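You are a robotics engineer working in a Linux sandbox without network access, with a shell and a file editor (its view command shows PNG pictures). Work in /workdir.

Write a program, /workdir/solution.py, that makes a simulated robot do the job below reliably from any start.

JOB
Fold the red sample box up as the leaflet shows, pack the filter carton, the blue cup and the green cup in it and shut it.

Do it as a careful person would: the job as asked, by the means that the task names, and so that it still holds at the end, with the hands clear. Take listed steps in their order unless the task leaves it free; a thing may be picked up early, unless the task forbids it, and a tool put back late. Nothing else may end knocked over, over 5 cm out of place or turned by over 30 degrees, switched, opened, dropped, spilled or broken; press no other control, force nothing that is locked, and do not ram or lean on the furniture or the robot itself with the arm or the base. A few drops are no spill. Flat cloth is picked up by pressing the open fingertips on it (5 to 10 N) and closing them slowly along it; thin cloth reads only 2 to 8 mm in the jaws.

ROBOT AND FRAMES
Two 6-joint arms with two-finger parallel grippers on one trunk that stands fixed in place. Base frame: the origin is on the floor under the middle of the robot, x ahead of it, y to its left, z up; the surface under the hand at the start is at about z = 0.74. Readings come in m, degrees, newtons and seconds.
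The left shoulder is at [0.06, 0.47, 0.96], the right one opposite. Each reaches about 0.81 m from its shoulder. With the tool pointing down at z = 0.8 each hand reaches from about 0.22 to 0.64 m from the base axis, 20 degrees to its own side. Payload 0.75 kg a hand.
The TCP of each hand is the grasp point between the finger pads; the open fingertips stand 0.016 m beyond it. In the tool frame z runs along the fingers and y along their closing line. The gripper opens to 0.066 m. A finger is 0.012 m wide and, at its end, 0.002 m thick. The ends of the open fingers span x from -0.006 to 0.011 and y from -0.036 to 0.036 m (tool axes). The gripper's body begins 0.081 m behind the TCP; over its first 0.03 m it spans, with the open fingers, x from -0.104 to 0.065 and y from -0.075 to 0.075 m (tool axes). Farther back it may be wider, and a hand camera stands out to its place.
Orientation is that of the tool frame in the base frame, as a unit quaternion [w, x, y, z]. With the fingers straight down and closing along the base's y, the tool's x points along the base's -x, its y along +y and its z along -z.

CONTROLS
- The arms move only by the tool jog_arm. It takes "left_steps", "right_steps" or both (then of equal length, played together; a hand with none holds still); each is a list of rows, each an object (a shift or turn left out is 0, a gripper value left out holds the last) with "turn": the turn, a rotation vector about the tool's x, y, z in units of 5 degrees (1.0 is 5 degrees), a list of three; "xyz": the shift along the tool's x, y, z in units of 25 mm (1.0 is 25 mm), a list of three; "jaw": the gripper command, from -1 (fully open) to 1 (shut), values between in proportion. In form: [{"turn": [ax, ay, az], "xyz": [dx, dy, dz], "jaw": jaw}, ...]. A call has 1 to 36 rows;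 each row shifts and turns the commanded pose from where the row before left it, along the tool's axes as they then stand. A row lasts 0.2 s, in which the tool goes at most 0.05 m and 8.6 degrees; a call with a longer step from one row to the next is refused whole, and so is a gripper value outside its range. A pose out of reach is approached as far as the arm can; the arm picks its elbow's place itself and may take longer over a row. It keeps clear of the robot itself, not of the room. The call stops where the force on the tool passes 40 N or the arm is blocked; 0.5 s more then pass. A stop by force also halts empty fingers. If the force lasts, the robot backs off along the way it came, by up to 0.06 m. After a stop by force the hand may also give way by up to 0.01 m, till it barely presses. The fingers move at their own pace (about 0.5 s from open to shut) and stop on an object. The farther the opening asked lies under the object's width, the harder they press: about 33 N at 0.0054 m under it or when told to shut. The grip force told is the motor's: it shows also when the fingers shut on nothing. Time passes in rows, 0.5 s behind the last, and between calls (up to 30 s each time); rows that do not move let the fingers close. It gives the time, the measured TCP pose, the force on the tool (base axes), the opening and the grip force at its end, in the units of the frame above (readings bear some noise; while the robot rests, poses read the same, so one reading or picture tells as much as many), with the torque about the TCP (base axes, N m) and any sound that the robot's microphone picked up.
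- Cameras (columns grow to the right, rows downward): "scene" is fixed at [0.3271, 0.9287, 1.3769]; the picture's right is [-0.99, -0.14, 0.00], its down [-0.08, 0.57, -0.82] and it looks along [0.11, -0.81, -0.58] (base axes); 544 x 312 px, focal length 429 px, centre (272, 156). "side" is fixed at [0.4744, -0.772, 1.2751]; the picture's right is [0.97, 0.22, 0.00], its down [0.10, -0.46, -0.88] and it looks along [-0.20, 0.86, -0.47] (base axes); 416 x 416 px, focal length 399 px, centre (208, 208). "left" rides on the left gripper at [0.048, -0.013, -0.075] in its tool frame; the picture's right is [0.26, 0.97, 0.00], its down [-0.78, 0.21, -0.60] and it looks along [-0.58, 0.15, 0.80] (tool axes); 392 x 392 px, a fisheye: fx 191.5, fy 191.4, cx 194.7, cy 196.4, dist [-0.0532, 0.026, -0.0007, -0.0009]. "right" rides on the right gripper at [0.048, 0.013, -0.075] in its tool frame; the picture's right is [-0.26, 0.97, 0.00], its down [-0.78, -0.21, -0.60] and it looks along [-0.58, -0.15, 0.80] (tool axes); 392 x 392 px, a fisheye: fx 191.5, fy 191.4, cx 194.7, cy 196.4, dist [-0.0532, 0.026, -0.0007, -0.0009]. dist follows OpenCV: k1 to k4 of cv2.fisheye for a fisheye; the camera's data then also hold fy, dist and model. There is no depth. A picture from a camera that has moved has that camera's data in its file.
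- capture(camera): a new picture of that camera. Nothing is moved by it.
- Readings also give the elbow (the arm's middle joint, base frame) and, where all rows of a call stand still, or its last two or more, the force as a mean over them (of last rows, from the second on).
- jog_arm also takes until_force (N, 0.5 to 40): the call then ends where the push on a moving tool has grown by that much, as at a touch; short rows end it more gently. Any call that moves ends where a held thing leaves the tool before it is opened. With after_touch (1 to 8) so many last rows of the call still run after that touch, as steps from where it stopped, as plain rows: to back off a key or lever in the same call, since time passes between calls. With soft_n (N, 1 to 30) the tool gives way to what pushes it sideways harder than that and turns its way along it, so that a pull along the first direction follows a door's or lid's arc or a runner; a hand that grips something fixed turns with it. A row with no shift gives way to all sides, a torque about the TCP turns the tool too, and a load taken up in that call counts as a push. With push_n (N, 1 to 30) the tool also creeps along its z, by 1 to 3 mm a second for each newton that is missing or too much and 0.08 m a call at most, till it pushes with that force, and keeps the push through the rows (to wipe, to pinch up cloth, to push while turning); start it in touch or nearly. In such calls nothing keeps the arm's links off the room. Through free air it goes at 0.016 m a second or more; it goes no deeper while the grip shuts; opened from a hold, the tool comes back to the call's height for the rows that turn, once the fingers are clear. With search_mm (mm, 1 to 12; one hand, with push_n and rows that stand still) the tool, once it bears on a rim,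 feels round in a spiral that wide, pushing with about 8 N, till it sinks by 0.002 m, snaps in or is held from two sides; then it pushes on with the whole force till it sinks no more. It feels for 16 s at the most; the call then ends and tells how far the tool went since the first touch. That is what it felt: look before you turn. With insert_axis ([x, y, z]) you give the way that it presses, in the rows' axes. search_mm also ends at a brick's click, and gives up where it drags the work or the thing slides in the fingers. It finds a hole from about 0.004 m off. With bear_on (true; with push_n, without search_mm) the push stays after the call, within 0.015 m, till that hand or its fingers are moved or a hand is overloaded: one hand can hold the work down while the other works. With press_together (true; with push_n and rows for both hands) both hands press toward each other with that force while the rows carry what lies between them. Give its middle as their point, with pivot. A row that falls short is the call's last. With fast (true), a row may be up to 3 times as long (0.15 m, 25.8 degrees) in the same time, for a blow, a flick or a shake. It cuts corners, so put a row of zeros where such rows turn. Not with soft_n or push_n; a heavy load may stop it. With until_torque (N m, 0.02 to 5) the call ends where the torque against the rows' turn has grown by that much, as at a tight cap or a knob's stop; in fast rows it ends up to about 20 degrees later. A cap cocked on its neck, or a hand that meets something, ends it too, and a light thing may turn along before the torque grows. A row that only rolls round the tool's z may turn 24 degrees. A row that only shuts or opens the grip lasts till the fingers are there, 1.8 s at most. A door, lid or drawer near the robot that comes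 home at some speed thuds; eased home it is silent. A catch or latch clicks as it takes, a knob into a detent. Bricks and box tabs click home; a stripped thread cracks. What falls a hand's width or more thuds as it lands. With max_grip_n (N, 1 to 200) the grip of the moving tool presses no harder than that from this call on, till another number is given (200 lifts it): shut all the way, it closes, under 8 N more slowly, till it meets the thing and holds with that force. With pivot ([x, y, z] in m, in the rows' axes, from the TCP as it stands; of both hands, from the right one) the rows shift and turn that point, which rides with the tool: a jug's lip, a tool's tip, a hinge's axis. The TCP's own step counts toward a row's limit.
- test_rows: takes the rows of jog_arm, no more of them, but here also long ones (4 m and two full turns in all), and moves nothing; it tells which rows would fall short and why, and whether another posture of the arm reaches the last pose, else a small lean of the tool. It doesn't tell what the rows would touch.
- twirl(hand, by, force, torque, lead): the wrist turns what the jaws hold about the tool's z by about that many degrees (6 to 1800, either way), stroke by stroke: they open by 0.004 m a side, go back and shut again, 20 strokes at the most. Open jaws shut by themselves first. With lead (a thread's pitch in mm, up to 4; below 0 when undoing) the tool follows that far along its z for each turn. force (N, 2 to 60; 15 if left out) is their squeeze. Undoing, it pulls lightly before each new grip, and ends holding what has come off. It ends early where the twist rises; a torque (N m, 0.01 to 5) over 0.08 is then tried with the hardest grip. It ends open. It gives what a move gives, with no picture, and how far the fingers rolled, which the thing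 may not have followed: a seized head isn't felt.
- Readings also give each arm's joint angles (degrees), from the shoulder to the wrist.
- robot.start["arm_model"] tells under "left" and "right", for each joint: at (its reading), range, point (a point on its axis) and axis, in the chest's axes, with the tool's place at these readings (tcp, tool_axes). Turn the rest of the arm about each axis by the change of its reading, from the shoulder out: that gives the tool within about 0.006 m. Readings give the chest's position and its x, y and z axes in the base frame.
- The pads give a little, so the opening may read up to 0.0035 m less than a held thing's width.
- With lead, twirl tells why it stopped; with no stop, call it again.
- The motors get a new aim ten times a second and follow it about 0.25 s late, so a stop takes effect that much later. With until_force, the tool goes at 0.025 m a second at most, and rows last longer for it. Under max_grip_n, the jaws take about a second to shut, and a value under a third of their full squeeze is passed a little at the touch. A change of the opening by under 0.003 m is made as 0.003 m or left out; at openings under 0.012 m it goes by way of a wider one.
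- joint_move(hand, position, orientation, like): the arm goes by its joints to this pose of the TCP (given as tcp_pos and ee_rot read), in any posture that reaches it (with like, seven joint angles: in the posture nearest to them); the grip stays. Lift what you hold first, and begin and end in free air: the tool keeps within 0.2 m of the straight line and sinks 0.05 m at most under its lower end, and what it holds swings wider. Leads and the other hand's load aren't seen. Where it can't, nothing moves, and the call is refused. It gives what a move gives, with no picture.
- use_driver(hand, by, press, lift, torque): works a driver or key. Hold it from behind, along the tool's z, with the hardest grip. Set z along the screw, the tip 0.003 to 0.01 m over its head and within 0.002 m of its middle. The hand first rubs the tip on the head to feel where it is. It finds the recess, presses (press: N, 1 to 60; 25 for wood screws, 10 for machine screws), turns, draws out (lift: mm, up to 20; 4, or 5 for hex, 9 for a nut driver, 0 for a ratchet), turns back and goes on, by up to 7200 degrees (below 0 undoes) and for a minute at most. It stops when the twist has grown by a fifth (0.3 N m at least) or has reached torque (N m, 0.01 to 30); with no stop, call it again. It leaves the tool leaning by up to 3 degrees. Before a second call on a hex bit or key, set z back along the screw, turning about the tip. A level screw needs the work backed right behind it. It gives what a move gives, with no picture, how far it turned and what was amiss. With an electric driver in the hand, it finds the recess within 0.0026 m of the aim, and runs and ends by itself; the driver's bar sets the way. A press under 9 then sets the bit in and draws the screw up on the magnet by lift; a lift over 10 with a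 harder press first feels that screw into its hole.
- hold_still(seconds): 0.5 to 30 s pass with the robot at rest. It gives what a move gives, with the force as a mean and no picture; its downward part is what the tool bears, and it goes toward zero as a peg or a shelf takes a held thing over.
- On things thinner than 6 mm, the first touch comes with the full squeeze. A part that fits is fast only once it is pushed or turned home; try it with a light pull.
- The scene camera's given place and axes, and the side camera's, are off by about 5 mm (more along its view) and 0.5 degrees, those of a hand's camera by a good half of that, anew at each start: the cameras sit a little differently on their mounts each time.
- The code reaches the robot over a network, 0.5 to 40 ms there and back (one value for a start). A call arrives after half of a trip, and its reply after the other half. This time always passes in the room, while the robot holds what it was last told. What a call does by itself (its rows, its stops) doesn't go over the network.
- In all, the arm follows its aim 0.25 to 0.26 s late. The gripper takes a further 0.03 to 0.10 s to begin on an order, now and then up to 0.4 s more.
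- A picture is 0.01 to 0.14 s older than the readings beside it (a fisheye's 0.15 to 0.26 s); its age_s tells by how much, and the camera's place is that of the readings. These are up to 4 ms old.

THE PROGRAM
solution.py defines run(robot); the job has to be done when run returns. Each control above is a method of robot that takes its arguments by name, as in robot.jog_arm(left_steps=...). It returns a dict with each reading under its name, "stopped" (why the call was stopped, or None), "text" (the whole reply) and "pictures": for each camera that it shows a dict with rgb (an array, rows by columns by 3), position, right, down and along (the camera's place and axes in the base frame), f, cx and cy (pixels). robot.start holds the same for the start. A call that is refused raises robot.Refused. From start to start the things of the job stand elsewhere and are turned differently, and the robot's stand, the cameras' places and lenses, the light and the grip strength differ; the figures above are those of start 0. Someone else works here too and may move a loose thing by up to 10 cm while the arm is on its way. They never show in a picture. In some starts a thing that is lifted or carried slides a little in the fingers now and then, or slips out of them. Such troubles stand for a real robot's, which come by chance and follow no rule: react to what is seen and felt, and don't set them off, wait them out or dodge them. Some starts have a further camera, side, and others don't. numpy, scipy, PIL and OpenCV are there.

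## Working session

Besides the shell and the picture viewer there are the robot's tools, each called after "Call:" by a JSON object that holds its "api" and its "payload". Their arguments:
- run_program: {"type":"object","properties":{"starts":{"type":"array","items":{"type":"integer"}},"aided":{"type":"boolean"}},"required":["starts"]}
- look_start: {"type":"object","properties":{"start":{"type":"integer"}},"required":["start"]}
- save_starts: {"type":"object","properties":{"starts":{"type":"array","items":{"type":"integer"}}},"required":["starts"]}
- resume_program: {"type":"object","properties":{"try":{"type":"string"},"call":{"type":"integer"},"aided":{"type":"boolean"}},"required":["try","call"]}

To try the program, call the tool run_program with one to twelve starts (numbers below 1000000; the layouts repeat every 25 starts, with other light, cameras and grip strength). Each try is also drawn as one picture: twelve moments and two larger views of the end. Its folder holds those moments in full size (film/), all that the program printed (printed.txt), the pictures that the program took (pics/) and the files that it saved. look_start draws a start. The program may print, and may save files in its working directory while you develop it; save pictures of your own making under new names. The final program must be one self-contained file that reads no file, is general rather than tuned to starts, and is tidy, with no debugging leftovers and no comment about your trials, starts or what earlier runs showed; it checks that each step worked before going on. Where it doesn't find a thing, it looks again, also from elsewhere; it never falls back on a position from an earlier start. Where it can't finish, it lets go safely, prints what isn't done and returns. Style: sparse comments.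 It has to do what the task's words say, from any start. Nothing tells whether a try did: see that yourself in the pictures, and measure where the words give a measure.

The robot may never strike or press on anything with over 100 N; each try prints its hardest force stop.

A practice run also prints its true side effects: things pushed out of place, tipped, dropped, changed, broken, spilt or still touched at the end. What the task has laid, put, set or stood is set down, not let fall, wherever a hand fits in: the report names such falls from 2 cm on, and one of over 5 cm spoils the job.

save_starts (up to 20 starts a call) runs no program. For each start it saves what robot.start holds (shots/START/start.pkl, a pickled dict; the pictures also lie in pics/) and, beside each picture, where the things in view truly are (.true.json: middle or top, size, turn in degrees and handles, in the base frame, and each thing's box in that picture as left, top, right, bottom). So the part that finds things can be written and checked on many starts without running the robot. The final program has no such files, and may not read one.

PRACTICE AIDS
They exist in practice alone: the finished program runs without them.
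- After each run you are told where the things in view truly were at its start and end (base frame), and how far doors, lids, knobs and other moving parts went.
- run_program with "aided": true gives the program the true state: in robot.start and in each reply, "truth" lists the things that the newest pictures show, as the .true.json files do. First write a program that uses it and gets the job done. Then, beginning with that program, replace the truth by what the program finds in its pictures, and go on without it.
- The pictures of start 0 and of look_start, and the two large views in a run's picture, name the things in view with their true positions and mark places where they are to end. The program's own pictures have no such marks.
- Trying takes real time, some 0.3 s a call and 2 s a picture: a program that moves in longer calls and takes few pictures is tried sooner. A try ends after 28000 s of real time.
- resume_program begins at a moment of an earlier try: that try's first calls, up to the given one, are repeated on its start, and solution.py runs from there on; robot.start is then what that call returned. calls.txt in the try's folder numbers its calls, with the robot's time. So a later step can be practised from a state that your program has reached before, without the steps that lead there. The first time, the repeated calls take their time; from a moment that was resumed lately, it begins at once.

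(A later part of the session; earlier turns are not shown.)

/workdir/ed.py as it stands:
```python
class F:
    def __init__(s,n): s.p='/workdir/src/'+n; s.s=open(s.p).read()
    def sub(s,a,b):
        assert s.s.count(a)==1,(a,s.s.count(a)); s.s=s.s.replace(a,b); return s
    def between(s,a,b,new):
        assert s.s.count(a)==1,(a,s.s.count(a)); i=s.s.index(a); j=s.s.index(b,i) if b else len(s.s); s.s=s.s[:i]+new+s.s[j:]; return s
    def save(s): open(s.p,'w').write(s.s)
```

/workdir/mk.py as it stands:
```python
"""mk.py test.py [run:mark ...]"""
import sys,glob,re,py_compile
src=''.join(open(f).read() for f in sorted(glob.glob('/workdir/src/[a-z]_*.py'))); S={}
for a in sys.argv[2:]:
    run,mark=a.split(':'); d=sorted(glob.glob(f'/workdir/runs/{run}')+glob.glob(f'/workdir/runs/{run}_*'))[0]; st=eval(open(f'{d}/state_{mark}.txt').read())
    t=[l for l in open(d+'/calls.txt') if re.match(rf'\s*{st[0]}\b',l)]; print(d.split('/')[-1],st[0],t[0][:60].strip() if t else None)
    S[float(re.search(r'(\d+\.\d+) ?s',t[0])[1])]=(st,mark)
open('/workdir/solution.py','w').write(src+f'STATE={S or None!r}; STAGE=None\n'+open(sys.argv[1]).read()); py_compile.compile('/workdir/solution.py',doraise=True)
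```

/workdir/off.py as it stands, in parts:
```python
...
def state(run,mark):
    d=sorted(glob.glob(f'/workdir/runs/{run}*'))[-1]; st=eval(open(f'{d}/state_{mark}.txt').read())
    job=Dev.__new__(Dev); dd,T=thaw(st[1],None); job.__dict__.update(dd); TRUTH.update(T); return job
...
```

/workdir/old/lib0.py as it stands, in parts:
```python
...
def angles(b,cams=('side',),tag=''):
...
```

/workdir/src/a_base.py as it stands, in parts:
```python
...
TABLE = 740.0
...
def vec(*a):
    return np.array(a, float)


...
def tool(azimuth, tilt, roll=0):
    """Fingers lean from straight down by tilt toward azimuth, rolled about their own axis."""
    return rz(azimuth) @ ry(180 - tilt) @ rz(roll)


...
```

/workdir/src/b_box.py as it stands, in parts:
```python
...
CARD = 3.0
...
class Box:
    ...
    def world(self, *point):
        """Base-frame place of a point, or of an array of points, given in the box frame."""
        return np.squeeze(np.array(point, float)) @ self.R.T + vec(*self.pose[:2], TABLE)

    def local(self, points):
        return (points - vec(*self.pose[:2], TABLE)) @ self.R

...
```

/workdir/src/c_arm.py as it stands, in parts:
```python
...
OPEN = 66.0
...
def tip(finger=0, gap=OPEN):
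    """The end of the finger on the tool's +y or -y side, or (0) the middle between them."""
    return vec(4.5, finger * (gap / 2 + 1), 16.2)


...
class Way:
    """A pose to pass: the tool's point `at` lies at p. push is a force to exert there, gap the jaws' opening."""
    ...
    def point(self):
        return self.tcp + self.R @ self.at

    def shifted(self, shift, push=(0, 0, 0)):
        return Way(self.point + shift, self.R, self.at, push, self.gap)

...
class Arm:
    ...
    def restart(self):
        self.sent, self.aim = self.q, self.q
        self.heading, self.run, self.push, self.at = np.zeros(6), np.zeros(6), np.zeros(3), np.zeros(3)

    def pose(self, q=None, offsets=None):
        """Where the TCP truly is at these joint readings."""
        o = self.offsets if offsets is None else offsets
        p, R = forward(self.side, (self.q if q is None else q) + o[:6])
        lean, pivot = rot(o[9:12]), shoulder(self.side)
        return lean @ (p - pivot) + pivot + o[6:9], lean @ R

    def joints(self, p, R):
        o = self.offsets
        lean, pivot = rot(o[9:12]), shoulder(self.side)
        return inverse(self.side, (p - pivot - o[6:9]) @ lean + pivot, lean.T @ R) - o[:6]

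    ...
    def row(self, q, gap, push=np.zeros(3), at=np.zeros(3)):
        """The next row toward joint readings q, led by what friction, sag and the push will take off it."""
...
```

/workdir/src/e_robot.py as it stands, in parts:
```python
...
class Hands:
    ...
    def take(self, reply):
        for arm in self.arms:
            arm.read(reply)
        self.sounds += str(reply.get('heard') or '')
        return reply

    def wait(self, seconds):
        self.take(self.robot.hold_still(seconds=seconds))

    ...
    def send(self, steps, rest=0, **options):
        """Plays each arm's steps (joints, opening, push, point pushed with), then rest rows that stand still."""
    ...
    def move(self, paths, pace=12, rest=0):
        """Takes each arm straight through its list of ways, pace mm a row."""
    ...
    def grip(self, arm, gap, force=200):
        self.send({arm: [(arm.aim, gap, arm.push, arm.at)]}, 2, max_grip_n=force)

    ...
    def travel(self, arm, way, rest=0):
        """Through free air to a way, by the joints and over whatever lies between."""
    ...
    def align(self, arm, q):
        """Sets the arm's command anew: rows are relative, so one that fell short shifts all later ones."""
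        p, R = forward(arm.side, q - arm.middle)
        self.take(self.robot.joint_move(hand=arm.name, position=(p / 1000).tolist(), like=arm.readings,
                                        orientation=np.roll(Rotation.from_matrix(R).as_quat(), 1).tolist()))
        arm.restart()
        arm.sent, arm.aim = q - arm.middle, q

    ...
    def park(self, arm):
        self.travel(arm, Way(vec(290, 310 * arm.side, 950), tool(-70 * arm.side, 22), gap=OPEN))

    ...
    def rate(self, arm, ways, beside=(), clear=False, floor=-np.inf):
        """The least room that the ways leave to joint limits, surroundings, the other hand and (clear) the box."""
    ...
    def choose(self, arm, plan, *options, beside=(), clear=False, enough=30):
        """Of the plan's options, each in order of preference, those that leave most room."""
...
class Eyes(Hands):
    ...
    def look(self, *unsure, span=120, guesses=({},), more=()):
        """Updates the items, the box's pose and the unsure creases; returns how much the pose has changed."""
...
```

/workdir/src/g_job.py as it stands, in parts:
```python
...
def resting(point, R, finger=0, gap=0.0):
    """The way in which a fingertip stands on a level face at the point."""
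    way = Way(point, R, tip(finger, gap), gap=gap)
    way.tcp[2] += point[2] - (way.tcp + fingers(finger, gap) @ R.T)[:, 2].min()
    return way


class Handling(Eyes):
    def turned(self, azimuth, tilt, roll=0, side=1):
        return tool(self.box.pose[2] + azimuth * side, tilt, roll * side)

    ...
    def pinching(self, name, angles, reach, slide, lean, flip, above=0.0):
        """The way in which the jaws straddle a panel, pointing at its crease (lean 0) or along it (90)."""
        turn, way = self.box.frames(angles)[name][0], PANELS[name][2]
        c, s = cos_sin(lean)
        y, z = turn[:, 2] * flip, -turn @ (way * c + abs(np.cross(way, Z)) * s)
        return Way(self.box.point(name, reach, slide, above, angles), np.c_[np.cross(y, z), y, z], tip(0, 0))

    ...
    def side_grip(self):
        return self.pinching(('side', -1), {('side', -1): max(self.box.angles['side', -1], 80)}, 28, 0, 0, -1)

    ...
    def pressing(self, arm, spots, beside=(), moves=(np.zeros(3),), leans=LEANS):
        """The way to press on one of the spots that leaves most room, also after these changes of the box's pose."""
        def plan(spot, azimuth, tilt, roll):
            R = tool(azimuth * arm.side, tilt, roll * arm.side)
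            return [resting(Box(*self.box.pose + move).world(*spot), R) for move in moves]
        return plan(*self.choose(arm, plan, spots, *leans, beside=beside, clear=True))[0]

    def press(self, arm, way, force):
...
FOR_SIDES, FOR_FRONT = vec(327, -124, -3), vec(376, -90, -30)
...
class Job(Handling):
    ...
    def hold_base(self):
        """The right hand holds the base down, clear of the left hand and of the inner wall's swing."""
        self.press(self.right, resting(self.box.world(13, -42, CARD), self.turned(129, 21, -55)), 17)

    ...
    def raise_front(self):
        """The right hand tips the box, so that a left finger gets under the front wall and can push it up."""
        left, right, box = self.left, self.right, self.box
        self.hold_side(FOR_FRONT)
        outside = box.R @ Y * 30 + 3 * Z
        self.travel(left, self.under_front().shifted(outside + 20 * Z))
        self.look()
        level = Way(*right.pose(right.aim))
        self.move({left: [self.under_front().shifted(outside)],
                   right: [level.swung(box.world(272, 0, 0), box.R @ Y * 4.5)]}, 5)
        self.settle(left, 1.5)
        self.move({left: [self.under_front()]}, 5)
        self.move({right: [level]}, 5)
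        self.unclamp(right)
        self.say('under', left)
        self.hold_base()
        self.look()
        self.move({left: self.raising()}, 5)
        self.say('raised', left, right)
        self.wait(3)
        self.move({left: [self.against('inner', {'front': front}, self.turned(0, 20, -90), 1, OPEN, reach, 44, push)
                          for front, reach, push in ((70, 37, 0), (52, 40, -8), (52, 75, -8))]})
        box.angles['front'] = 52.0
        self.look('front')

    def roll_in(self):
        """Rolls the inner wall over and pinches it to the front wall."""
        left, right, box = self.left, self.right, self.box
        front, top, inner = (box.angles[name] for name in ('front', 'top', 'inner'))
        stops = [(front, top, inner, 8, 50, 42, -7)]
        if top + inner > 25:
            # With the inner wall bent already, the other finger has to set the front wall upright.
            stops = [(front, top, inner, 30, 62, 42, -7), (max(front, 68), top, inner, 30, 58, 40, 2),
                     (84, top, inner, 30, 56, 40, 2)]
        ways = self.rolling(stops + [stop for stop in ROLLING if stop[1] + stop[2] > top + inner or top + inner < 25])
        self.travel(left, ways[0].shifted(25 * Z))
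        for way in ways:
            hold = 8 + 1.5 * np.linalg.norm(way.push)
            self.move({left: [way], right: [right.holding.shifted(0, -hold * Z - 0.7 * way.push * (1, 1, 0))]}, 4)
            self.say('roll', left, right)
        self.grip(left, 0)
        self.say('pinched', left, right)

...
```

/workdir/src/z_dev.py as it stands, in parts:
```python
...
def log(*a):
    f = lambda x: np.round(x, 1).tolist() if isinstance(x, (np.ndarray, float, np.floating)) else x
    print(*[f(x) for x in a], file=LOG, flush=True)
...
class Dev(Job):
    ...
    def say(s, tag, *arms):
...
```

```bash
cd /workdir && for f in $(grep -l 'STOP.*left the tool' runs/0[6-9]*/log.txt runs/1*/log.txt); do grep -B1 -A2 'STOP.*left the tool' $f | sed -E 's/ aim \[[^]]*\]//g; s/\.0([],])/\1/g; s/np.float64//g; s/, /,/g; s/the held.*//' | cut -c1-125 | sed "s|^|$(echo $f | cut -d/ -f2) |"; done | tail -90
```

```text
087_start33 STOP stopped in row 3 (right hand): 
087_start33 [223] prising r err [-4,-6.2,-6.4] F [-1,-1,-5] w 0.8 sL=8 box [-0,-3,1]
087_start33 [228] look prise d=5 err [0.5,-0.5,-0.6] sL=6(8)
087_start4 [1764] look shut d=3 err [0.5,-0.9,-0.5] lid=77(78)
087_start4 STOP stopped in row 8 (right hand): 
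087_start4 [1774] let go l err [0.8,1.4,-0.5] F [-5,1,-2] w 0.0 back=88 lid=81 flap=95 box [11,-2,11]
087_start4 align right ['shut','park','travel'] [-1.2,-1.5,0.3,1,0,-1.4]
087_start7 [213] prising r err [-0.1,0,-0.5] F [6,11,6] w 46.1 sL=25
087_start7 STOP stopped in row 4 (right hand): 
087_start7 [216] prising r err [-3.8,-5.8,-8.3] F [0,-1,-4] w 0.0 sL=8
087_start7 [221] look prise d=1 err [1,1.4,0.2] sL=6(8)
088_start1 [1225] look shut d=3 err [-1.3,0.6,1.1] lid=78(77)
088_start1 STOP stopped in row 8 (right hand): 
088_start1 [1234] let go l err [4.1,0.7,7.1] F [5,-1,-7] w 0.0 beL=89 wL=87 back=86 lid=80 flap=94 box [11,-4,8]
088_start1 [1259] home l err [0.4,0.4,-0.3] F [-3,-1,4] w 0.0 beL=90 back=90 lid=91 flap=89 box [10,-3,8]
089_start1 [282] prising r err [0.1,-0.8,-2] F [6,9,11] w 46.2 sL=24
089_start1 STOP stopped in row 3 (right hand): 
089_start1 [285] prising r err [-3.8,-6.4,-8.5] F [-3,-4,-1] w 0.0 sL=6 box [-0,-3,1]
089_start1 [291] look prise d=3 err [0,1.7,0.4] sL=5(6)
089_start33 [218] prising r err [0.4,-0.5,-0.9] F [7,10,12] w 46.0 sL=24
089_start33 STOP stopped in row 3 (right hand): 
089_start33 [220] prising r err [-3.7,-6.2,-10.4] F [5,6,-4] w 0.0 sL=5 box [-2,2,1]
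089_start33 [226] look prise d=2 err [-0,-0.5,-0.4] sL=4(5)
089_start38 [355] prising r err [-0.2,-0.8,-0.7] F [8,10,10] w 46.3 sL=24
089_start38 STOP stopped in row 4 (right hand): 
089_start38 [358] prising r err [-3.9,-5,-6.6] F [-3,-4,-1] w 0.0 sL=7 box [-2,1,-0]
089_start38 [363] look prise d=2 err [-0.4,0.2,0.4] sL=6(7)
089_start5 [242] prising r err [-0.2,-1.1,-1.2] F [7,9,10] w 46.3 sL=24
089_start5 STOP stopped in row 3 (right hand): 
089_start5 [245] prising r err [-4.6,-7.1,-9.3] F [-2,-1,-4] w 0.0 sL=7
089_start5 [252] look prise d=2 err [-0.2,1.1,-0.2] sL=5(7)
089_start7 [212] prising r err [-0.5,-0.7,-0.7] F [6,8,14] w 46.4 sL=24
089_start7 STOP stopped in row 3 (right hand): 
089_start7 [215] prising r err [-5.3,-11,-13.2] F [7,9,-7] w 0.0 sL=5 box [-0,2,-1]
089_start7 [221] look prise d=1 err [0.7,0.9,0.1] sL=4(5)
091_start12 [209] prising r err [-0.2,0.1,-0.8] F [6,7,8] w 46.4 sL=25
091_start12 STOP stopped in row 2 (right hand): 
091_start12 [224] look prise d=2 err [-0.4,0.7,0.1] sL=7(10)
091_start12 [224] prised sL=10
091_start40 [1163] clamped r err [0.3,0.5,1] F [2,-0,-3] w 2.1 wR=-4 lid=39 tilt 1 0.7
091_start40 STOP stopped in row 36 (right hand): 
091_start40 [1172] over r err [-3.2,2,2.3] F [-1,-10,-3] w 0.0 wR=61 lid=43 flap=-0 tilt 2 0.7
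091_start40 [1191] look fold_wing d=3 err [-0.2,-0.9,0.3] back=24(0) lid=0(43) wR=62(61)
093_start59 [1250] alone r err [-0.2,3.4,8.1] F [1,9,1] w 21.6 beL=90 back=90 top=89 lid=11 beR=90
093_start59 STOP stopped in row 2 (right hand): 
093_start59 [1260] down r err [-1.7,0.8,2.1] F [-6,11,-4] w 22.0 back=89 wL=88 lid=77 wR=88 flap=126 box [0,-5,0]
093_start59 choice left [-70,40,0,62] 26.9
093_start61 [250] prising r err [0,-0.3,-0.5] F [6,9,8] w 46.3 sL=25
093_start61 STOP stopped in row 2 (right hand): 
093_start61 [266] look prise d=3 err [-0.2,0.5,-0.2] sL=7(10)
093_start61 [266] prised sL=10
093_start61 --
093_start61 [384] prising r err [1.3,-2.3,-0.6] F [-3,-4,13] w 46.3 sR=25 box [1,-2,-0]
093_start61 STOP stopped in row 2 (right hand): 
093_start61 [399] look prise d=3 err [-0.4,-0.7,0.4] sR=8(8)
093_start61 [399] prised sR=8
093_start65 [1330] look shut d=6 err [-1.7,0.5,0.3] lid=76(78)
093_start65 STOP stopped in row 7 (right hand): 
093_start65 [1339] let go l err [4,1,8.5] F [5,0,-6] w 0.0 beL=89 back=86 lid=80 flap=94 wL=87 box [9,-4,8]
093_start65 TIGHT right -5.1
107_start126 [1328] roll l err [0.9,-0.4,1.3] F [-12,9,9] w 46.9 r err [1.9,0.9,-1] F [-2,-5,16] w 0.0 sL=92 sR=92 top=57 inner=70 front=8
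107_start126 STOP stopped in row 2 (left hand): 
107_start126 [1331] roll l err [1.4,-1.3,3] F [7,-4,-7] w 43.0 r err [1.7,-0.4,-0.3] F [3,12,-6] w 0.0 feR=89 sL=89 sR=89 feL=89 top=76 in
107_start126 [1332] roll l err [2.6,-1.7,7.6] F [23,-12,-4] w 36.6 r err [2.8,-1.3,-0.7] F [3,11,-5] w 0.0 sL=88 sR=88 top=79 inner=61 fro
107_start134 [898] roll l err [3.5,-1.2,5.3] F [-14,9,7] w 43.3 r err [1.1,1.1,0.2] F [-5,-10,19] w 0.0 front=85 top=54 inner=80 sR=88 feR
107_start134 STOP stopped in row 2 (left hand): 
107_start134 [900] roll l err [2.6,-2.2,7.4] F [25,-15,-6] w 36.9 r err [0.8,0.8,0.6] F [3,11,-4] w 0.0 sL=89 feL=89 front=87 top=80 inner
107_start134 [901] roll l err [4.4,-2.7,11.1] F [26,-15,-0] w 33.3 r err [1.6,0.1,0.8] F [4,10,-2] w 0.0 top=82 inner=61 box [1,2,1]
107_start138 [919] roll l err [-4.8,0.3,-8.7] F [-12,8,3] w 53.3 r err [0.2,0.1,0.2] F [-2,-4,19] w 0.0 front=56
107_start138 STOP stopped in row 2 (left hand): 
107_start138 [922] roll l err [-4.2,-1.2,-7.2] F [5,-3,-11] w 45.7 r err [1.3,0.4,0.7] F [-6,-11,12] w 0.0 front=68 top=32 inner=63
107_start138 [923] roll l err [-0.6,-6,10.8] F [-21,12,6] w 43.9 r err [3.3,-0,0.3] F [-3,-9,8] w 0.0 front=74 top=36 inner=44 feR=87 box 
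107_start138 STOP stopped in row 2 (left hand): 
107_start138 [926] roll l err [-1,-7.6,6.6] F [0,-2,4] w 37.8 r err [4,-0.1,0.9] F [5,11,-5] w 0.0 front=72 top=43 inner=29 box [4,-3,-2]
107_start138 [926] roll l err [0.3,-7,7.7] F [17,-10,-4] w 31.3 r err [5.1,-0.9,1] F [3,6,-4] w 0.0 front=70 top=37 inner=27 feR=87 box [7
107_start142 [985] rock l err [-1.6,-7.5,0.7] F [-20,9,2] w 41.0 r err [-3.6,-3.6,-7.7] F [-0,2,17] w 0.0 back=-2 box [24,-16,-0] tilt 21 
107_start142 STOP stopped in row 9 (left hand): 
107_start142 [998] LOST fold_front err [-39.6,-3.1,0.1] front=90(52) top=88(22) inner=91(42) sL=89(74) feL=90(75)
107_start142 TROUBLE the box is not to be seen
107_start142 --
107_start142 [1335] roll l err [-6.9,-2.4,-8.1] F [-15,9,3] w 48.5 r err [0.7,0.1,0.7] F [-2,-6,20] w 0.0 front=66
107_start142 STOP stopped in row 2 (left hand): 
107_start142 STOP stopped in row 1 (left hand): 
107_start142 [1339] roll l err [-3.1,-4.5,-0.9] F [17,-10,-8] w 43.0 r err [1.8,1.1,0.9] F [-5,-10,10] w 0.0 front=74 top=25 sR=85 box [3,
107_start142 [1340] roll l err [-1.6,-4.8,3.7] F [14,-8,-1] w 38.5 r err [2,1.3,0.9] F [-3,-9,10] w 0.0 front=75 top=24 sL=84 feR=87 box [
107_start142 --
107_start142 [1563] roll l err [1.2,1.7,-1.9] F [14,-7,-0] w 33.8 r err [0.4,2.5,0.4] F [0,-0,19] w 0.0  box [0,3,1]
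107_start142 STOP stopped in row 1 (left hand): 
107_start142 [1566] roll l err [-0.5,-3,5.8] F [15,-9,-7] w 26.7 r err [3.2,-0.9,2.7] F [2,5,-1] w 0.0 front=88 top=46 inner=111 back=2 bo
107_start142 [1567] pinched l err [-0.8,-3.3,5.9] F [8,-5,-2] w 8.0 r err [5.3,-1.7,2.7] F [3,5,0] w 0.0 front=91 top=58 inner=121 back=0 
```

```bash
cd /workdir && for d in 091_start12 093_start61 093_start65 093_start59 091_start40; do grep -A7 'STOP.*left the tool' runs/$d/log.txt | sed -E 's/ aim \[[^]]*\]//g; s/\.0([],])/\1/g; s/np.float64//g; s/, /,/g; s/the held.*//' | cut -c1-125 | grep -E 'STOP|align|first|clamped|over' | sed "s|^|$d |"; done; grep -n "SAG\|DEAD_BAND\|GIVE\|CLOSE_ENOUGH" src/*.py | head -5
cat > x12.py <<'EOF'
class Test(Dev):
    def show(s, tag):
        log(tag, *[x for a in s.arms for x in (a.name[0], 'q-aim', (a.q - a.aim) * 10, 'err', a.pose()[0] - a.pose(a.aim)[0], 'Fz', a.force[2].round())])
    def raw(s, **rows):
        r = s.take(s.robot.jog_arm(**rows)); return r
    def test(s, stage):
        L, R = s.left, s.right
        s.park(L); s.park(R); s.wait(1); s.show('parked'); log('middle', L.middle * 10, R.middle * 10)
        way = resting(vec(330, -330, TABLE), tool(0, 0))
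        s.travel(R, way.shifted(Z * 20)); s.show('above')
        s.move({R: [way.shifted(0, -8 * Z)]}, 4); s.show('touch')
        s.raw(right_steps=[{'xyz': [0, 0, 0.1]}] * 16); s.show('stopped')
        s.wait(2); s.show('waited')
        s.raw(left_steps=[{}] * 3, right_steps=[{}] * 3); s.show('zero rows')
        aims = {a: a.aim for a in s.arms}
        for a in s.arms: a.restart()
        s.send({L: [(aims[L], L.gap)]}, 2); s.show('left sent')
        p, Q = L.pose(aims[L]); s.move({L: [Way(p + 40 * Z, Q), Way(p, Q)]}); s.show('left moved')
        s.move({R: [way.shifted(Z * 60), way.shifted(Z * 20)]}); s.show('right moved')
        for a in s.arms: s.align(a, a.aim)
        s.show('aligned')
        s.move({L: [Way(p + 40 * Z, Q), Way(p, Q)]}); s.move({R: [way.shifted(Z * 60), way.shifted(Z * 20)]}); s.show('moved again')
EOF
python3 mk.py x12.py 107_start134:10
```

```text
091_start12 STOP stopped in row 2 (right hand): 
091_start12 [237] first r err [1,-0.1,0.9] F [4,6,20] w 55.6 
093_start61 STOP stopped in row 2 (right hand): 
093_start61 [279] first r err [0.5,-0.8,0.9] F [-1,-2,16] w 55.9 
093_start61 STOP stopped in row 2 (right hand): 
093_start61 [413] first r err [-0.6,-0,1.2] F [-3,-3,22] w 56.7 
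093_start65 STOP stopped in row 7 (right hand): 
093_start59 STOP stopped in row 2 (right hand): 
093_start59 align right ['shut','park','travel'] [-1.1,-1.2,0.4,1.1,0.2,-1.4]
091_start40 STOP stopped in row 36 (right hand): 
091_start40 [1172] over r err [-3.2,2,2.3] F [-1,-10,-3] w 0.0 wR=61 lid=43 flap=-0 tilt 2 0.7
091_start40 align right ['let_go','park','travel'] [0.2,-2.7,0.1,0.7,-0.4,0]
091_start40 align right ['work','ensure','let_go'] [0.1,-1.1,0.1,0.2,-0.3,-0.2]
src/c_arm.py:6:DEAD_BAND = vec(0.12, 0.8, 0.43, 0.2, 0.22, 0.15)
src/c_arm.py:7:SAG = vec(0, 1.0, 0.5, 0, 0, 0)
src/c_arm.py:8:CLOSE_ENOUGH = vec(0.07, 0.08, 0.1, 0.3, 0.17, 0.5)
src/c_arm.py:9:GIVE = vec(0.7, 0.2, 0.2, 0.3, 0.05, 0.3)  # degrees for each N m
src/c_arm.py:70:        self.gap, self.middle, self.holding, self.carrying = OPEN, SAG.copy(), None, False
107_start134 519 519 846.7 s capture
```

Call:
{"api": "resume_program", "payload": {"try": "107_start134", "call": 519}}

```text
start 134: the program ran to its end; ended at 871 s after 15 calls; force stops 1, the hardest at 47 N; side effects: none; picture: runs/108_start134/film.png
truly, at the start (base frame, m): red sample box middle [0.351, -0.117, 0.741], turned -85.0 degrees; filter carton middle [0.356, 0.235, 0.755], turned 58.0 degrees; red sample box inside top [0.353, -0.117, 0.743], turned -85.0 degrees; blue cup middle [0.556, -0.301, 0.756], turned -118.0 degrees; green cup middle [0.346, -0.327, 0.754], turned -68.0 degrees; red sample box left side middle [0.341, -0.001, 0.741], turned to 0.0 degrees (shut 90.0, open 0.0); red sample box left back ear middle [0.429, 0.006, 0.741], turned to 0.0 degrees (shut 90.0, open 0.0); red sample box left front ear middle [0.252, -0.009, 0.741], turned to -0.0 degrees (shut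 90.0, open 0.0); red sample box left lid wing middle [0.517, 0.003, 0.741], turned to 0.0 degrees (shut 90.0, open 0.0); red sample box back wall middle [0.44, -0.109, 0.741], turned to -0.0 degrees (shut 90.0, open 0.0); red sample box front wall middle [0.263, -0.125, 0.741], turned to -0.0 degrees (shut 90.0, open 0.0); red sample box wall top middle [0.235, -0.127, 0.741], turned to -0.0 degrees (shut 90.0, open 0.0); red sample box inner wall middle [0.208, -0.13, 0.741], turned to -0.0 degrees (shut 90.0, open 0.0); red sample box lid middle [0.523, -0.102, 0.741], turned to -0.0 degrees (shut 90.0, open 0.0); red sample box right side middle [0.361, -0.233, 0.741], turned to 0.0 degrees (shut 90.0, open 0.0); red sample box right back ear middle [0.449, -0.225, 0.741], turned to 0.0 degrees (shut 90.0, open 0.0)
truly, at the end (base frame, m): red sample box middle [0.375, -0.104, 0.742], turned -118.0 degrees; filter carton middle [0.343, 0.297, 0.755], turned 0.0 degrees; red sample box inside top [0.376, -0.105, 0.743], turned -118.0 degrees; blue cup middle [0.407, -0.514, 0.756], turned -138.0 degrees; green cup middle [0.319, -0.492, 0.754], turned -95.0 degrees; red sample box right side middle [0.331, -0.187, 0.766], turned to 85.2 degrees (shut 90.0, open 0.0); red sample box right back ear middle [0.399, -0.192, 0.768], turned to 86.6 degrees (shut 90.0, open 0.0); red sample box right lid wing middle [0.481, -0.279, 0.742], turned to 0.5 degrees (shut 90.0, open 0.0); red sample box right front ear middle [0.29, -0.132, 0.768], turned to 86.4 degrees (shut 90.0, open 0.0); red sample box back wall middle [0.453, -0.146, 0.742], turned to 0.0 degrees (shut 90.0, open 0.0); red sample box lid middle [0.527, -0.185, 0.742], turned to -0.0 degrees (shut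 90.0, open 0.0); red sample box inner wall middle [0.31, -0.069, 0.801], turned to 35.6 degrees (shut 90.0, open 0.0); red sample box front wall middle [0.305, -0.067, 0.761], turned to 50.9 degrees (shut 90.0, open 0.0); red sample box wall top middle [0.292, -0.06, 0.783], turned to 55.6 degrees (shut 90.0, open 0.0); red sample box lid flap middle [0.597, -0.222, 0.742], turned to 0.1 degrees (shut 90.0, open 0.0); red sample box left back ear middle [0.461, -0.075, 0.768], turned to 85.5 degrees (shut 90.0, open 0.0)
truly, parts that move: red sample box left side turns from 90 (shut) to 0 (open) degrees: 0 at the start, 0 to 142.7 on the way, 85.2 at the end; red sample box left back ear turns from 90 (shut) to 0 (open) degrees: 0 at the start, -18.4 to 144.5 on the way, 85.5 at the end; red sample box left front ear turns from 90 (shut) to 0 (open) degrees: -0 at the start, -18.4 to 145.8 on the way, 86.6 at the end; red sample box left lid wing turns from 90 (shut) to 0 (open) degrees: 0 at the start, 0 to 0.8 on the way, 0.7 at the end; red sample box back wall turns from 90 (shut) to 0 (open) degrees: -0 at the start, -2 to 1.9 on the way, 0 at the end; red sample box front wall turns from 90 (shut) to 0 (open) degrees: -0 at the start, -0 to 91 on the way, 50.9 at the end; red sample box wall top turns from 90 (shut) to 0 (open) degrees: -0 at the start, -0 to 97.6 on the way, 55.6 at the end; red sample box inner wall turns from 90 (shut) to 0 (open) degrees: -0 at the start, -0 to 75.1 on the way, 35.6 at the end
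```

```bash
cd /workdir && cat $(ls -d runs/1* | tail -1)/log.txt | sed -E 's/\.0([],])/\1/g; s/np.float64//g; s/, /,/g' | cut -c1-220
```

```text
parked l q-aim [-1.9,-13,2.6,-0.7,-3.9,-0.6] err [-0.4,-0.7,5.1] Fz 0.0 r q-aim [1,-8.7,3,0.7,-6.5,2.8] err [0.5,0.4,3] Fz 1.0
middle [0.5,11.6,4.8,1.5,0.3,0.4] [-0.1,9.3,3.8,-0.2,2,0]
above l q-aim [-1.6,-13.1,2.5,-0.7,-3.6,-0.4] err [-0.4,-0.6,5.2] Fz 0.0 r q-aim [-0.3,-2.4,0.8,3.1,-5.4,-3.1] err [1.6,1.3,1.1] Fz 4.0
touch l q-aim [-1.6,-13.1,2.5,-0.7,-3.6,-0.4] err [-0.4,-0.6,5.2] Fz -1.0 r q-aim [-0.3,-2.7,0.4,-3.6,4,2.5] err [-0.3,-1,1.3] Fz 25.0
STOP stopped in row 4 (right hand): the force on the tool passed its limit at 47 N (the readings are from after the stop); the commanded pose is now the me
stopped l q-aim [-1.6,-13.1,2.5,-0.7,-3.6,-0.4] err [-0.4,-0.6,5.2] Fz -1.0 r q-aim [-2.8,-3.8,2.4,-0.8,1.1,-1.4] err [-0.1,-1.9,1.4] Fz 21.0
waited l q-aim [-1.6,-13.2,2.4,-0.6,-3.4,-0.5] err [-0.4,-0.6,5.3] Fz -0.0 r q-aim [0.1,-3.9,2.2,-6,1.5,7.2] err [-0.4,-1.3,1.5] Fz 2.0
zero rows l q-aim [-1.5,-13.1,2.2,-0.7,-3.4,-0.4] err [-0.3,-0.6,5.3] Fz 0.0 r q-aim [0.1,-3.9,2.2,-6,1.5,7.2] err [-0.4,-1.3,1.5] Fz 2.0
left sent l q-aim [-0.6,-7.2,-4,-0.3,0.9,-1] err [1.6,-1.2,5.7] Fz -4.0 r q-aim [0,0,0,0,0,0] err [0,0,0] Fz 1.0
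left moved l q-aim [1,-8.6,-3.7,-1.5,2.1,-2.7] err [1.4,-0.7,6.2] Fz 5.0 r q-aim [-0.3,0.5,-0.8,1.2,1.2,-2.5] err [0,0,-0.1] Fz 4.0
right moved l q-aim [0.7,-8.7,-2.6,-1.7,1,-2.6] err [1.1,-0.7,5.7] Fz 4.0 r q-aim [1.5,-5.4,-3.3,-4.9,0.3,5.2] err [3.8,1.8,3.9] Fz 6.0
align left ['<module>','run','test'] [0.1,-0.9,-0.3,-0.2,0.1,-0.3]
align right ['<module>','run','test'] [0.2,-0.4,-0.3,-0.5,-0.1,0.5]
aligned l q-aim [0.6,-8.7,-1.6,-2.1,-0.2,4.7] err [1,-0.7,5.3] Fz 1.0 r q-aim [0.7,-3.8,-3.2,-1.1,-0,-2.2] err [3.2,1.9,3] Fz 1.0
moved again l q-aim [-1.2,-5.3,1.2,-0,-3.5,-4.3] err [0.3,-0.5,2.1] Fz 5.0 r q-aim [-0,0.8,0.4,-0.8,-4.6,-0.7] err [1,0.3,-0.5] Fz 5.0
END 534 870.5 real 7
```

```bash
cd /workdir && cat > x12.py <<'EOF'
class Test(Dev):
    def raw(s, **rows):
        return s.take(s.robot.jog_arm(**rows))
    def centre(s, arm):
        p, R = arm.pose(arm.aim); s.move({arm: [Way(p + 90 * Z, R, gap=30.)]}) if p[2] < 800 else None
        q0 = arm.joints(vec(400, 200 * arm.side if arm is s.left else -330, 900), tool(0, 0)); o = []
        s.send({arm: [(q, arm.gap) for q in np.linspace(arm.aim, q0, 30)]})
        for d in (3, -3):
            s.send({arm: [(q0 + vec(1, 1, 1, 0, 0, 0) * d * t, arm.gap) for t in (.5, 1, 1, .7, .4, .2, 0)]}, 3); o.append(arm.q - arm.sent)
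        return np.mean(o, 0)[:3]
    def report(s, tag, before):
        pre = {a: (a.sent - a.q)[:3] for a in s.arms}
        for a in s.arms: a.restart()
        for a in (s.right, s.left):
            if a.width < 12 and a is s.right: s.grip(a, 30)
            c = s.centre(a); log(tag, a.name, 'desync', (c - s.c0[a]) * 10, 'old cmd - q', pre[a] * 10, 'centre', s.c0[a] * 10)
            s.align(a, a.aim)
    def test(s, stage):
        L, R = s.left, s.right
        s.c0 = {a: s.centre(a) for a in s.arms}
        way = resting(vec(330, -330, TABLE), tool(0, 0))
        for d in (30, -30):
            p, Q = L.pose(L.aim); s.move({L: [Way(p + d * Z, Q), Way(p, Q)]})
            s.travel(R, way.shifted(Z * 20)); s.move({R: [way.shifted(0, -8 * Z)]}, 4)
            s.raw(right_steps=[{'xyz': [0, 0, 0.1]}] * 16); s.wait(1); s.report(f'force, left from {d}', 0)
        hold = s.pressing(L, [(150, 75, CARD)])
        s.press(L, hold, 15); log('F', L.force)
        s.travel(R, way.shifted(Z * 20)); s.move({R: [way.shifted(0, -8 * Z)]}, 4)
        s.raw(right_steps=[{'xyz': [0, 0, 0.1]}] * 16); log('F', L.force); s.wait(1); s.report('force, left pressing', 0)
        s.press(L, hold, 15)
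        w = s.side_grip(); w.gap = 40.; s.travel(R, w.shifted(-40 * w.R[:, 2])); s.move({R: [w.shifted(12 * Z)]}); s.grip(R, 0, 3); log('w', R.width, 'F', L.force)
        q = R.joints(w.tcp + 50 * Z, w.R); R.gap = 0
        rep = s.raw(right_steps=[R.row(x, 0) for x in np.linspace(R.aim, q, 12)[1:]]); log('w', R.width, 'F', L.force); s.report('left the tool', 0)
EOF
python3 mk.py x12.py 107_start134:10
```

```text
107_start134 519 519 846.7 s capture
```

Call:
{"api": "resume_program", "payload": {"try": "107_start134", "call": 519}}

```text
start 134: the program ran to its end; ended at 951 s after 46 calls; force stops 2, the hardest at 52 N; side effects: none; picture: runs/109_start134/film.png
truly, at the start (base frame, m): red sample box middle [0.351, -0.117, 0.741], turned -85.0 degrees; filter carton middle [0.356, 0.235, 0.755], turned 58.0 degrees; red sample box inside top [0.353, -0.117, 0.743], turned -85.0 degrees; blue cup middle [0.556, -0.301, 0.756], turned -118.0 degrees; green cup middle [0.346, -0.327, 0.754], turned -68.0 degrees; red sample box left side middle [0.341, -0.001, 0.741], turned to 0.0 degrees (shut 90.0, open 0.0); red sample box left back ear middle [0.429, 0.006, 0.741], turned to 0.0 degrees (shut 90.0, open 0.0); red sample box left front ear middle [0.252, -0.009, 0.741], turned to -0.0 degrees (shut 90.0, open 0.0); red sample box left lid wing middle [0.517, 0.003, 0.741], turned to 0.0 degrees (shut 90.0, open 0.0); red sample box back wall middle [0.44, -0.109, 0.741], turned to -0.0 degrees (shut 90.0, open 0.0); red sample box front wall middle [0.263, -0.125, 0.741], turned to -0.0 degrees (shut 90.0, open 0.0); red sample box wall top middle [0.235, -0.127, 0.741], turned to -0.0 degrees (shut 90.0, open 0.0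); red sample box inner wall middle [0.208, -0.13, 0.741], turned to -0.0 degrees (shut 90.0, open 0.0); red sample box lid middle [0.523, -0.102, 0.741], turned to -0.0 degrees (shut 90.0, open 0.0); red sample box right side middle [0.361, -0.233, 0.741], turned to 0.0 degrees (shut 90.0, open 0.0); red sample box right back ear middle [0.449, -0.225, 0.741], turned to 0.0 degrees (shut 90.0, open 0.0)
truly, at the end (base frame, m): red sample box middle [0.375, -0.104, 0.742], turned -118.0 degrees; filter carton middle [0.343, 0.297, 0.755], turned 0.0 degrees; red sample box inside top [0.376, -0.105, 0.743], turned -118.0 degrees; blue cup middle [0.407, -0.514, 0.756], turned -138.0 degrees; green cup middle [0.319, -0.492, 0.754], turned -95.0 degrees; red sample box left lid wing middle [0.579, -0.093, 0.742], turned to 0.7 degrees (shut 90.0, open 0.0); red sample box left back ear middle [0.461, -0.075, 0.768], turned to 85.5 degrees (shut 90.0, open 0.0); red sample box lid middle [0.527, -0.185, 0.742], turned to -0.0 degrees (shut 90.0, open 0.0); red sample box back wall middle [0.453, -0.146, 0.742], turned to 0.0 degrees (shut 90.0, open 0.0); red sample box left side middle [0.419, -0.021, 0.766], turned to 85.2 degrees (shut 90.0, open 0.0); red sample box lid flap middle [0.597, -0.222, 0.742], turned to 0.1 degrees (shut 90.0, open 0.0); red sample box right back ear middle [0.399, -0.192, 0.768], turned to 86.6 degrees (shut 90.0, open 0.0); red sample box right lid wing middle [0.481, -0.279, 0.742], turned to 0.5 degrees (shut 90.0, open 0.0); red sample box left front ear middle [0.35, -0.018, 0.768], turned to 86.6 degrees (shut 90.0, open 0.0); red sample box right side middle [0.331, -0.187, 0.766], turned to 85.2 degrees (shut 90.0, open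 0.0); red sample box inner wall middle [0.31, -0.069, 0.801], turned to 35.6 degrees (shut 90.0, open 0.0)
truly, parts that move: red sample box left side turns from 90 (shut) to 0 (open) degrees: 0 at the start, 0 to 85.2 on the way, 85.2 at the end; red sample box left back ear turns from 90 (shut) to 0 (open) degrees: 0 at the start, 0 to 85.5 on the way, 85.5 at the end; red sample box left front ear turns from 90 (shut) to 0 (open) degrees: -0 at the start, -0 to 86.6 on the way, 86.6 at the end; red sample box left lid wing turns from 90 (shut) to 0 (open) degrees: 0 at the start, 0 to 0.7 on the way, 0.7 at the end; red sample box back wall turns from 90 (shut) to 0 (open) degrees: -0 at the start, -0 to -0 on the way, 0 at the end; red sample box front wall turns from 90 (shut) to 0 (open) degrees: -0 at the start, -0 to 50.9 on the way, 50.9 at the end; red sample box wall top turns from 90 (shut) to 0 (open) degrees: -0 at the start, -0 to 55.6 on the way, 55.6 at the end; red sample box inner wall turns from 90 (shut) to 0 (open) degrees: -0 at the start, -0 to 35.6 on the way, 35.6 at the end
```

```bash
cd /workdir && cat $(ls -d runs/1* | tail -1)/log.txt | grep -v '^align' | sed -E 's/\.0([],])/\1/g; s/np.float64//g; s/, /,/g' | cut -c1-150
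```

```text
STOP stopped in row 4 (right hand): the force on the tool passed its limit at 52 N (the readings are from after the stop); the commanded pose is now t
force,left from 30 right desync [0.2,-9.6,2.2] old cmd - q [1.4,7.8,0.9] centre [0.2,10.2,2.6]
force,left from 30 left desync [1.1,-9.2,-2.4] old cmd - q [2.6,-1.4,-3.4] centre [-1.1,11.6,2.1]
STOP stopped in row 4 (right hand): the force on the tool passed its limit at 49 N (the readings are from after the stop); the commanded pose is now t
force,left from -30 right desync [1.1,-6.9,-0.8] old cmd - q [3.7,9.7,-2.3] centre [0.2,10.2,2.6]
force,left from -30 left desync [1.8,-9.5,-0.2] old cmd - q [-0.2,-16.1,-7.6] centre [-1.1,11.6,2.1]
choice left [(150,75,3.0),-50,45,90] -33.2
[947] look press d=1 err [-0.1,-1,0.4] top=35(56) inner=57(36)
SHORT 561 ['test','press','move'] [('left','row 2: joint 2 at its end (1 is at the shoulder); short by 0.007 m and 0.0 degrees)')] 7
File "solution.py",line 1943,in test File "solution.py",line 1204,in press File "solution.py",line 882,in move File "solution.py",line 851,in send
END 565 950.5 real 29
```

```bash
cd /workdir
python3 - <<'EOF'
from ed import F
F('c_arm.py').sub("self.sent, self.aim = self.q, self.q\n","self.sent, self.aim = self.q - self.middle, self.q\n").save()
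f=F('g_job.py')
f.sub('''    def roll_in(self):
''','''    def unrolling(self, lean, flip):
        ways = [self.pinching('inner', {'front': front, 'top': 45 - front / 2, 'inner': 45 - front / 2}, 20, 8, lean, flip)
                for front in (10, 10, 30, 50, 70, 90, 90, 90)]
        inward, edge = self.box.R @ X, self.box.point('inner', 46, 8)
        ways[:1] = Way(edge - 18 * Z - 23 * inward, ways[0].R, tip(0, 0)), ways[0].shifted(-16 * inward)
        ways[-2:] = ways[-1].shifted(-25 * inward + 5 * Z), ways[-1].shifted(-25 * inward + 50 * Z)
        for way, gap in zip(ways, (OPEN, 40, 7, 7, 7, 7, 7, 56, 56)):
            way.gap = float(gap)
        return ways

    def unroll(self):
        """Hooks a half-rolled wall by its edge, which would drag the ears in, and straightens it between the jaws."""
        left = self.left
        ways = self.unrolling(*self.choose(left, self.unrolling, (15, 25, 5), (1, -1), beside=[self.right.holding]))
        self.travel(left, ways[0].shifted(40 * Z))
        for way in ways[:-2]:
            self.move({left: [way]}, 6)
            self.say('unroll', left, self.right)
        self.wait(12)
        self.move({left: ways[-2:]}, 6)
        self.box.angles.update(front=52, top=22, inner=22)
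        self.look('front', 'top', 'inner')

    def roll_in(self):
''')
f.sub('''            self.hold_base()
        self.sounds = \'\'
''','''            self.hold_base()
            if box.angles['top'] + box.angles['inner'] > 65:
                self.unroll()
        self.sounds = \'\'
''')
f.save()
EOF
cat off.py; cat > t60.py <<'EOF'
from off import *
for r in ('107_start130','107_start134','107_start146'):
    j=state(r,'10'); j.box.pose=FOR_FRONT.copy()
    hold=resting(j.box.world(13, -42, CARD), j.turned(129, 21, -55))
    print(r,{k:round(j.box.angles[k]) for k in('front','top','inner')})
    for lean in (-15,5,15,25,35):
        for flip in (1,-1):
            w=j.unrolling(lean,flip)
            print(lean,flip,'z',(j.box.R.T@w[0].R[:,2]).round(2),[round(j.rate(j.left,[x],[hold])) for x in w])
    print([j.box.local(x.point).round().tolist() for x in w])
    break
EOF
python3 t60.py
```

```text
"""offline: load a marked state without a robot"""
import glob,sys,os
os.chdir('/tmp')
for f in sorted(glob.glob('/workdir/src/[a-z]_*.py')): exec(compile(open(f).read(),f,'exec'))
def state(run,mark):
    d=sorted(glob.glob(f'/workdir/runs/{run}*'))[-1]; st=eval(open(f'{d}/state_{mark}.txt').read())
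    job=Dev.__new__(Dev); dd,T=thaw(st[1],None); job.__dict__.update(dd); TRUTH.update(T); return job
np.set_printoptions(precision=1,suppress=True,linewidth=200)
def why(job,arm,ways,beside=()):
    for w in ways:
        q=arm.joints(w.tcp,w.R); g=w.gap or 0.; P=w.tcp+hull(g)@w.R.T
        st=np.maximum(map_coordinates(job.obstacles,((P-GROUND[0,0])[:,:2]/CELL).T,order=1,mode='nearest'),P[:,2]-TABLE-270).min()
        print('   ',arm.name[0],q.round(),'slack',round(slack(q)),'plate',round(block_distance(P,*PLATE).min()),'stand',round(st),'table',round(P[hull(g)[:,2]<-40][:,2].min()-TABLE),'apart',[round(min([apart((w.tcp,w.R,g),(b.tcp,b.R,b.gap or 0.)) for b in beside],default=99))])
107_start130 {'front': 53, 'top': 27, 'inner': 87}
-15 1 z [ 0.   0.3 -1. ] [-41, 2, -2, 0, -9, -41, -41, -25, -41]
-15 -1 z [ 0.   0.3 -1. ] [-41, 10, 0, -9, -15, -22, -41, -11, -41]
5 1 z [ 0.  -0.1 -1. ] [-25, 20, 8, 5, -4, 4, 7, 12, 30]
5 -1 z [ 0.  -0.1 -1. ] [-3, 20, 14, 14, 18, 20, 20, 22, 30]
15 1 z [ 0.  -0.3 -1. ] [-11, 24, 12, 9, 13, 22, 24, 29, 30]
15 -1 z [ 0.  -0.3 -1. ] [5, 24, 30, 30, 30, 26, 25, 30, 30]
25 1 z [ 0.  -0.4 -0.9] [10, 28, 21, 25, 30, 30, 30, 30, 30]
25 -1 z [ 0.  -0.4 -0.9] [13, 28, 30, 30, 30, 30, 30, 30, 30]
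35 1 z [ 0.  -0.6 -0.8] [14, 30, 30, 30, 30, 30, 30, 30, 30]
35 -1 z [ 0.  -0.6 -0.8] [20, 30, 30, 30, 30, 30, 30, 30, 30]
[[-73.0, 8.0, 40.0], [-132.0, 8.0, 35.0], [-116.0, 8.0, 35.0], [-110.0, 8.0, 51.0], [-98.0, 8.0, 65.0], [-82.0, 8.0, 74.0], [-64.0, 8.0, 77.0], [-89.0, 8.0, 82.0], [-89.0, 8.0, 127.0]]
```

```bash
cd /workdir; ls; ls old | tail -20; wc -l src/*; ls runs | tail -8
```

```text
D
L
M
P
Q
R
S
T
__pycache__
diag.py
ed.py
final.py
go
log.txt
mk
mk.py
off.py
old
pics
runs
shots
show.py
solution.py
src
start0
t10.py
t11.py
t12.py
t13.py
t14.py
t15.py
t16.py
t17.py
t18.py
t19.py
t20.py
t21.py
t22.py
t23.py
t24.py
t25.py
t26.py
t27.py
t28.py
t29.py
t30.py
t31.py
t32.py
t33.py
t34.py
t35.py
t36.py
t37.py
t38.py
t39.py
t40.py
t41.py
t42.py
t43.py
t44.py
t45.py
t46.py
t47.py
t48.py
t49.py
t50.py
t51.py
t52.py
t53.py
t54.py
t55.py
t56.py
t57.py
t58.py
t59.py
t60.py
t7.py
t8.py
t9.py
tl.py
v
vt.py
x1.py
x10.py
x11.py
x12.py
x2.py
x3.py
x4.py
x5.py
x6.py
x7.py
x8.py
x9.py
g_job_056.py
g_job_060.py
kin.py
lib0.py
lib1.py
mk.sh
mkres.py
src_083
src_088
src_093
src_096
src_098
src_ctx8
t1.py
t2.py
t3.py
t4.py
t5.py
t6.py
x7_z.py
  178 src/a_base.py
  124 src/b_box.py
   67 src/b_items.py
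  198 src/c_arm.py
   41 src/d_map.py
  182 src/d_track.py
  344 src/e_robot.py
  699 src/g_job.py
  107 src/z_dev.py
 1940 total
107_start126
107_start130
107_start134
107_start138
107_start142
107_start146
108_start134
109_start134
```

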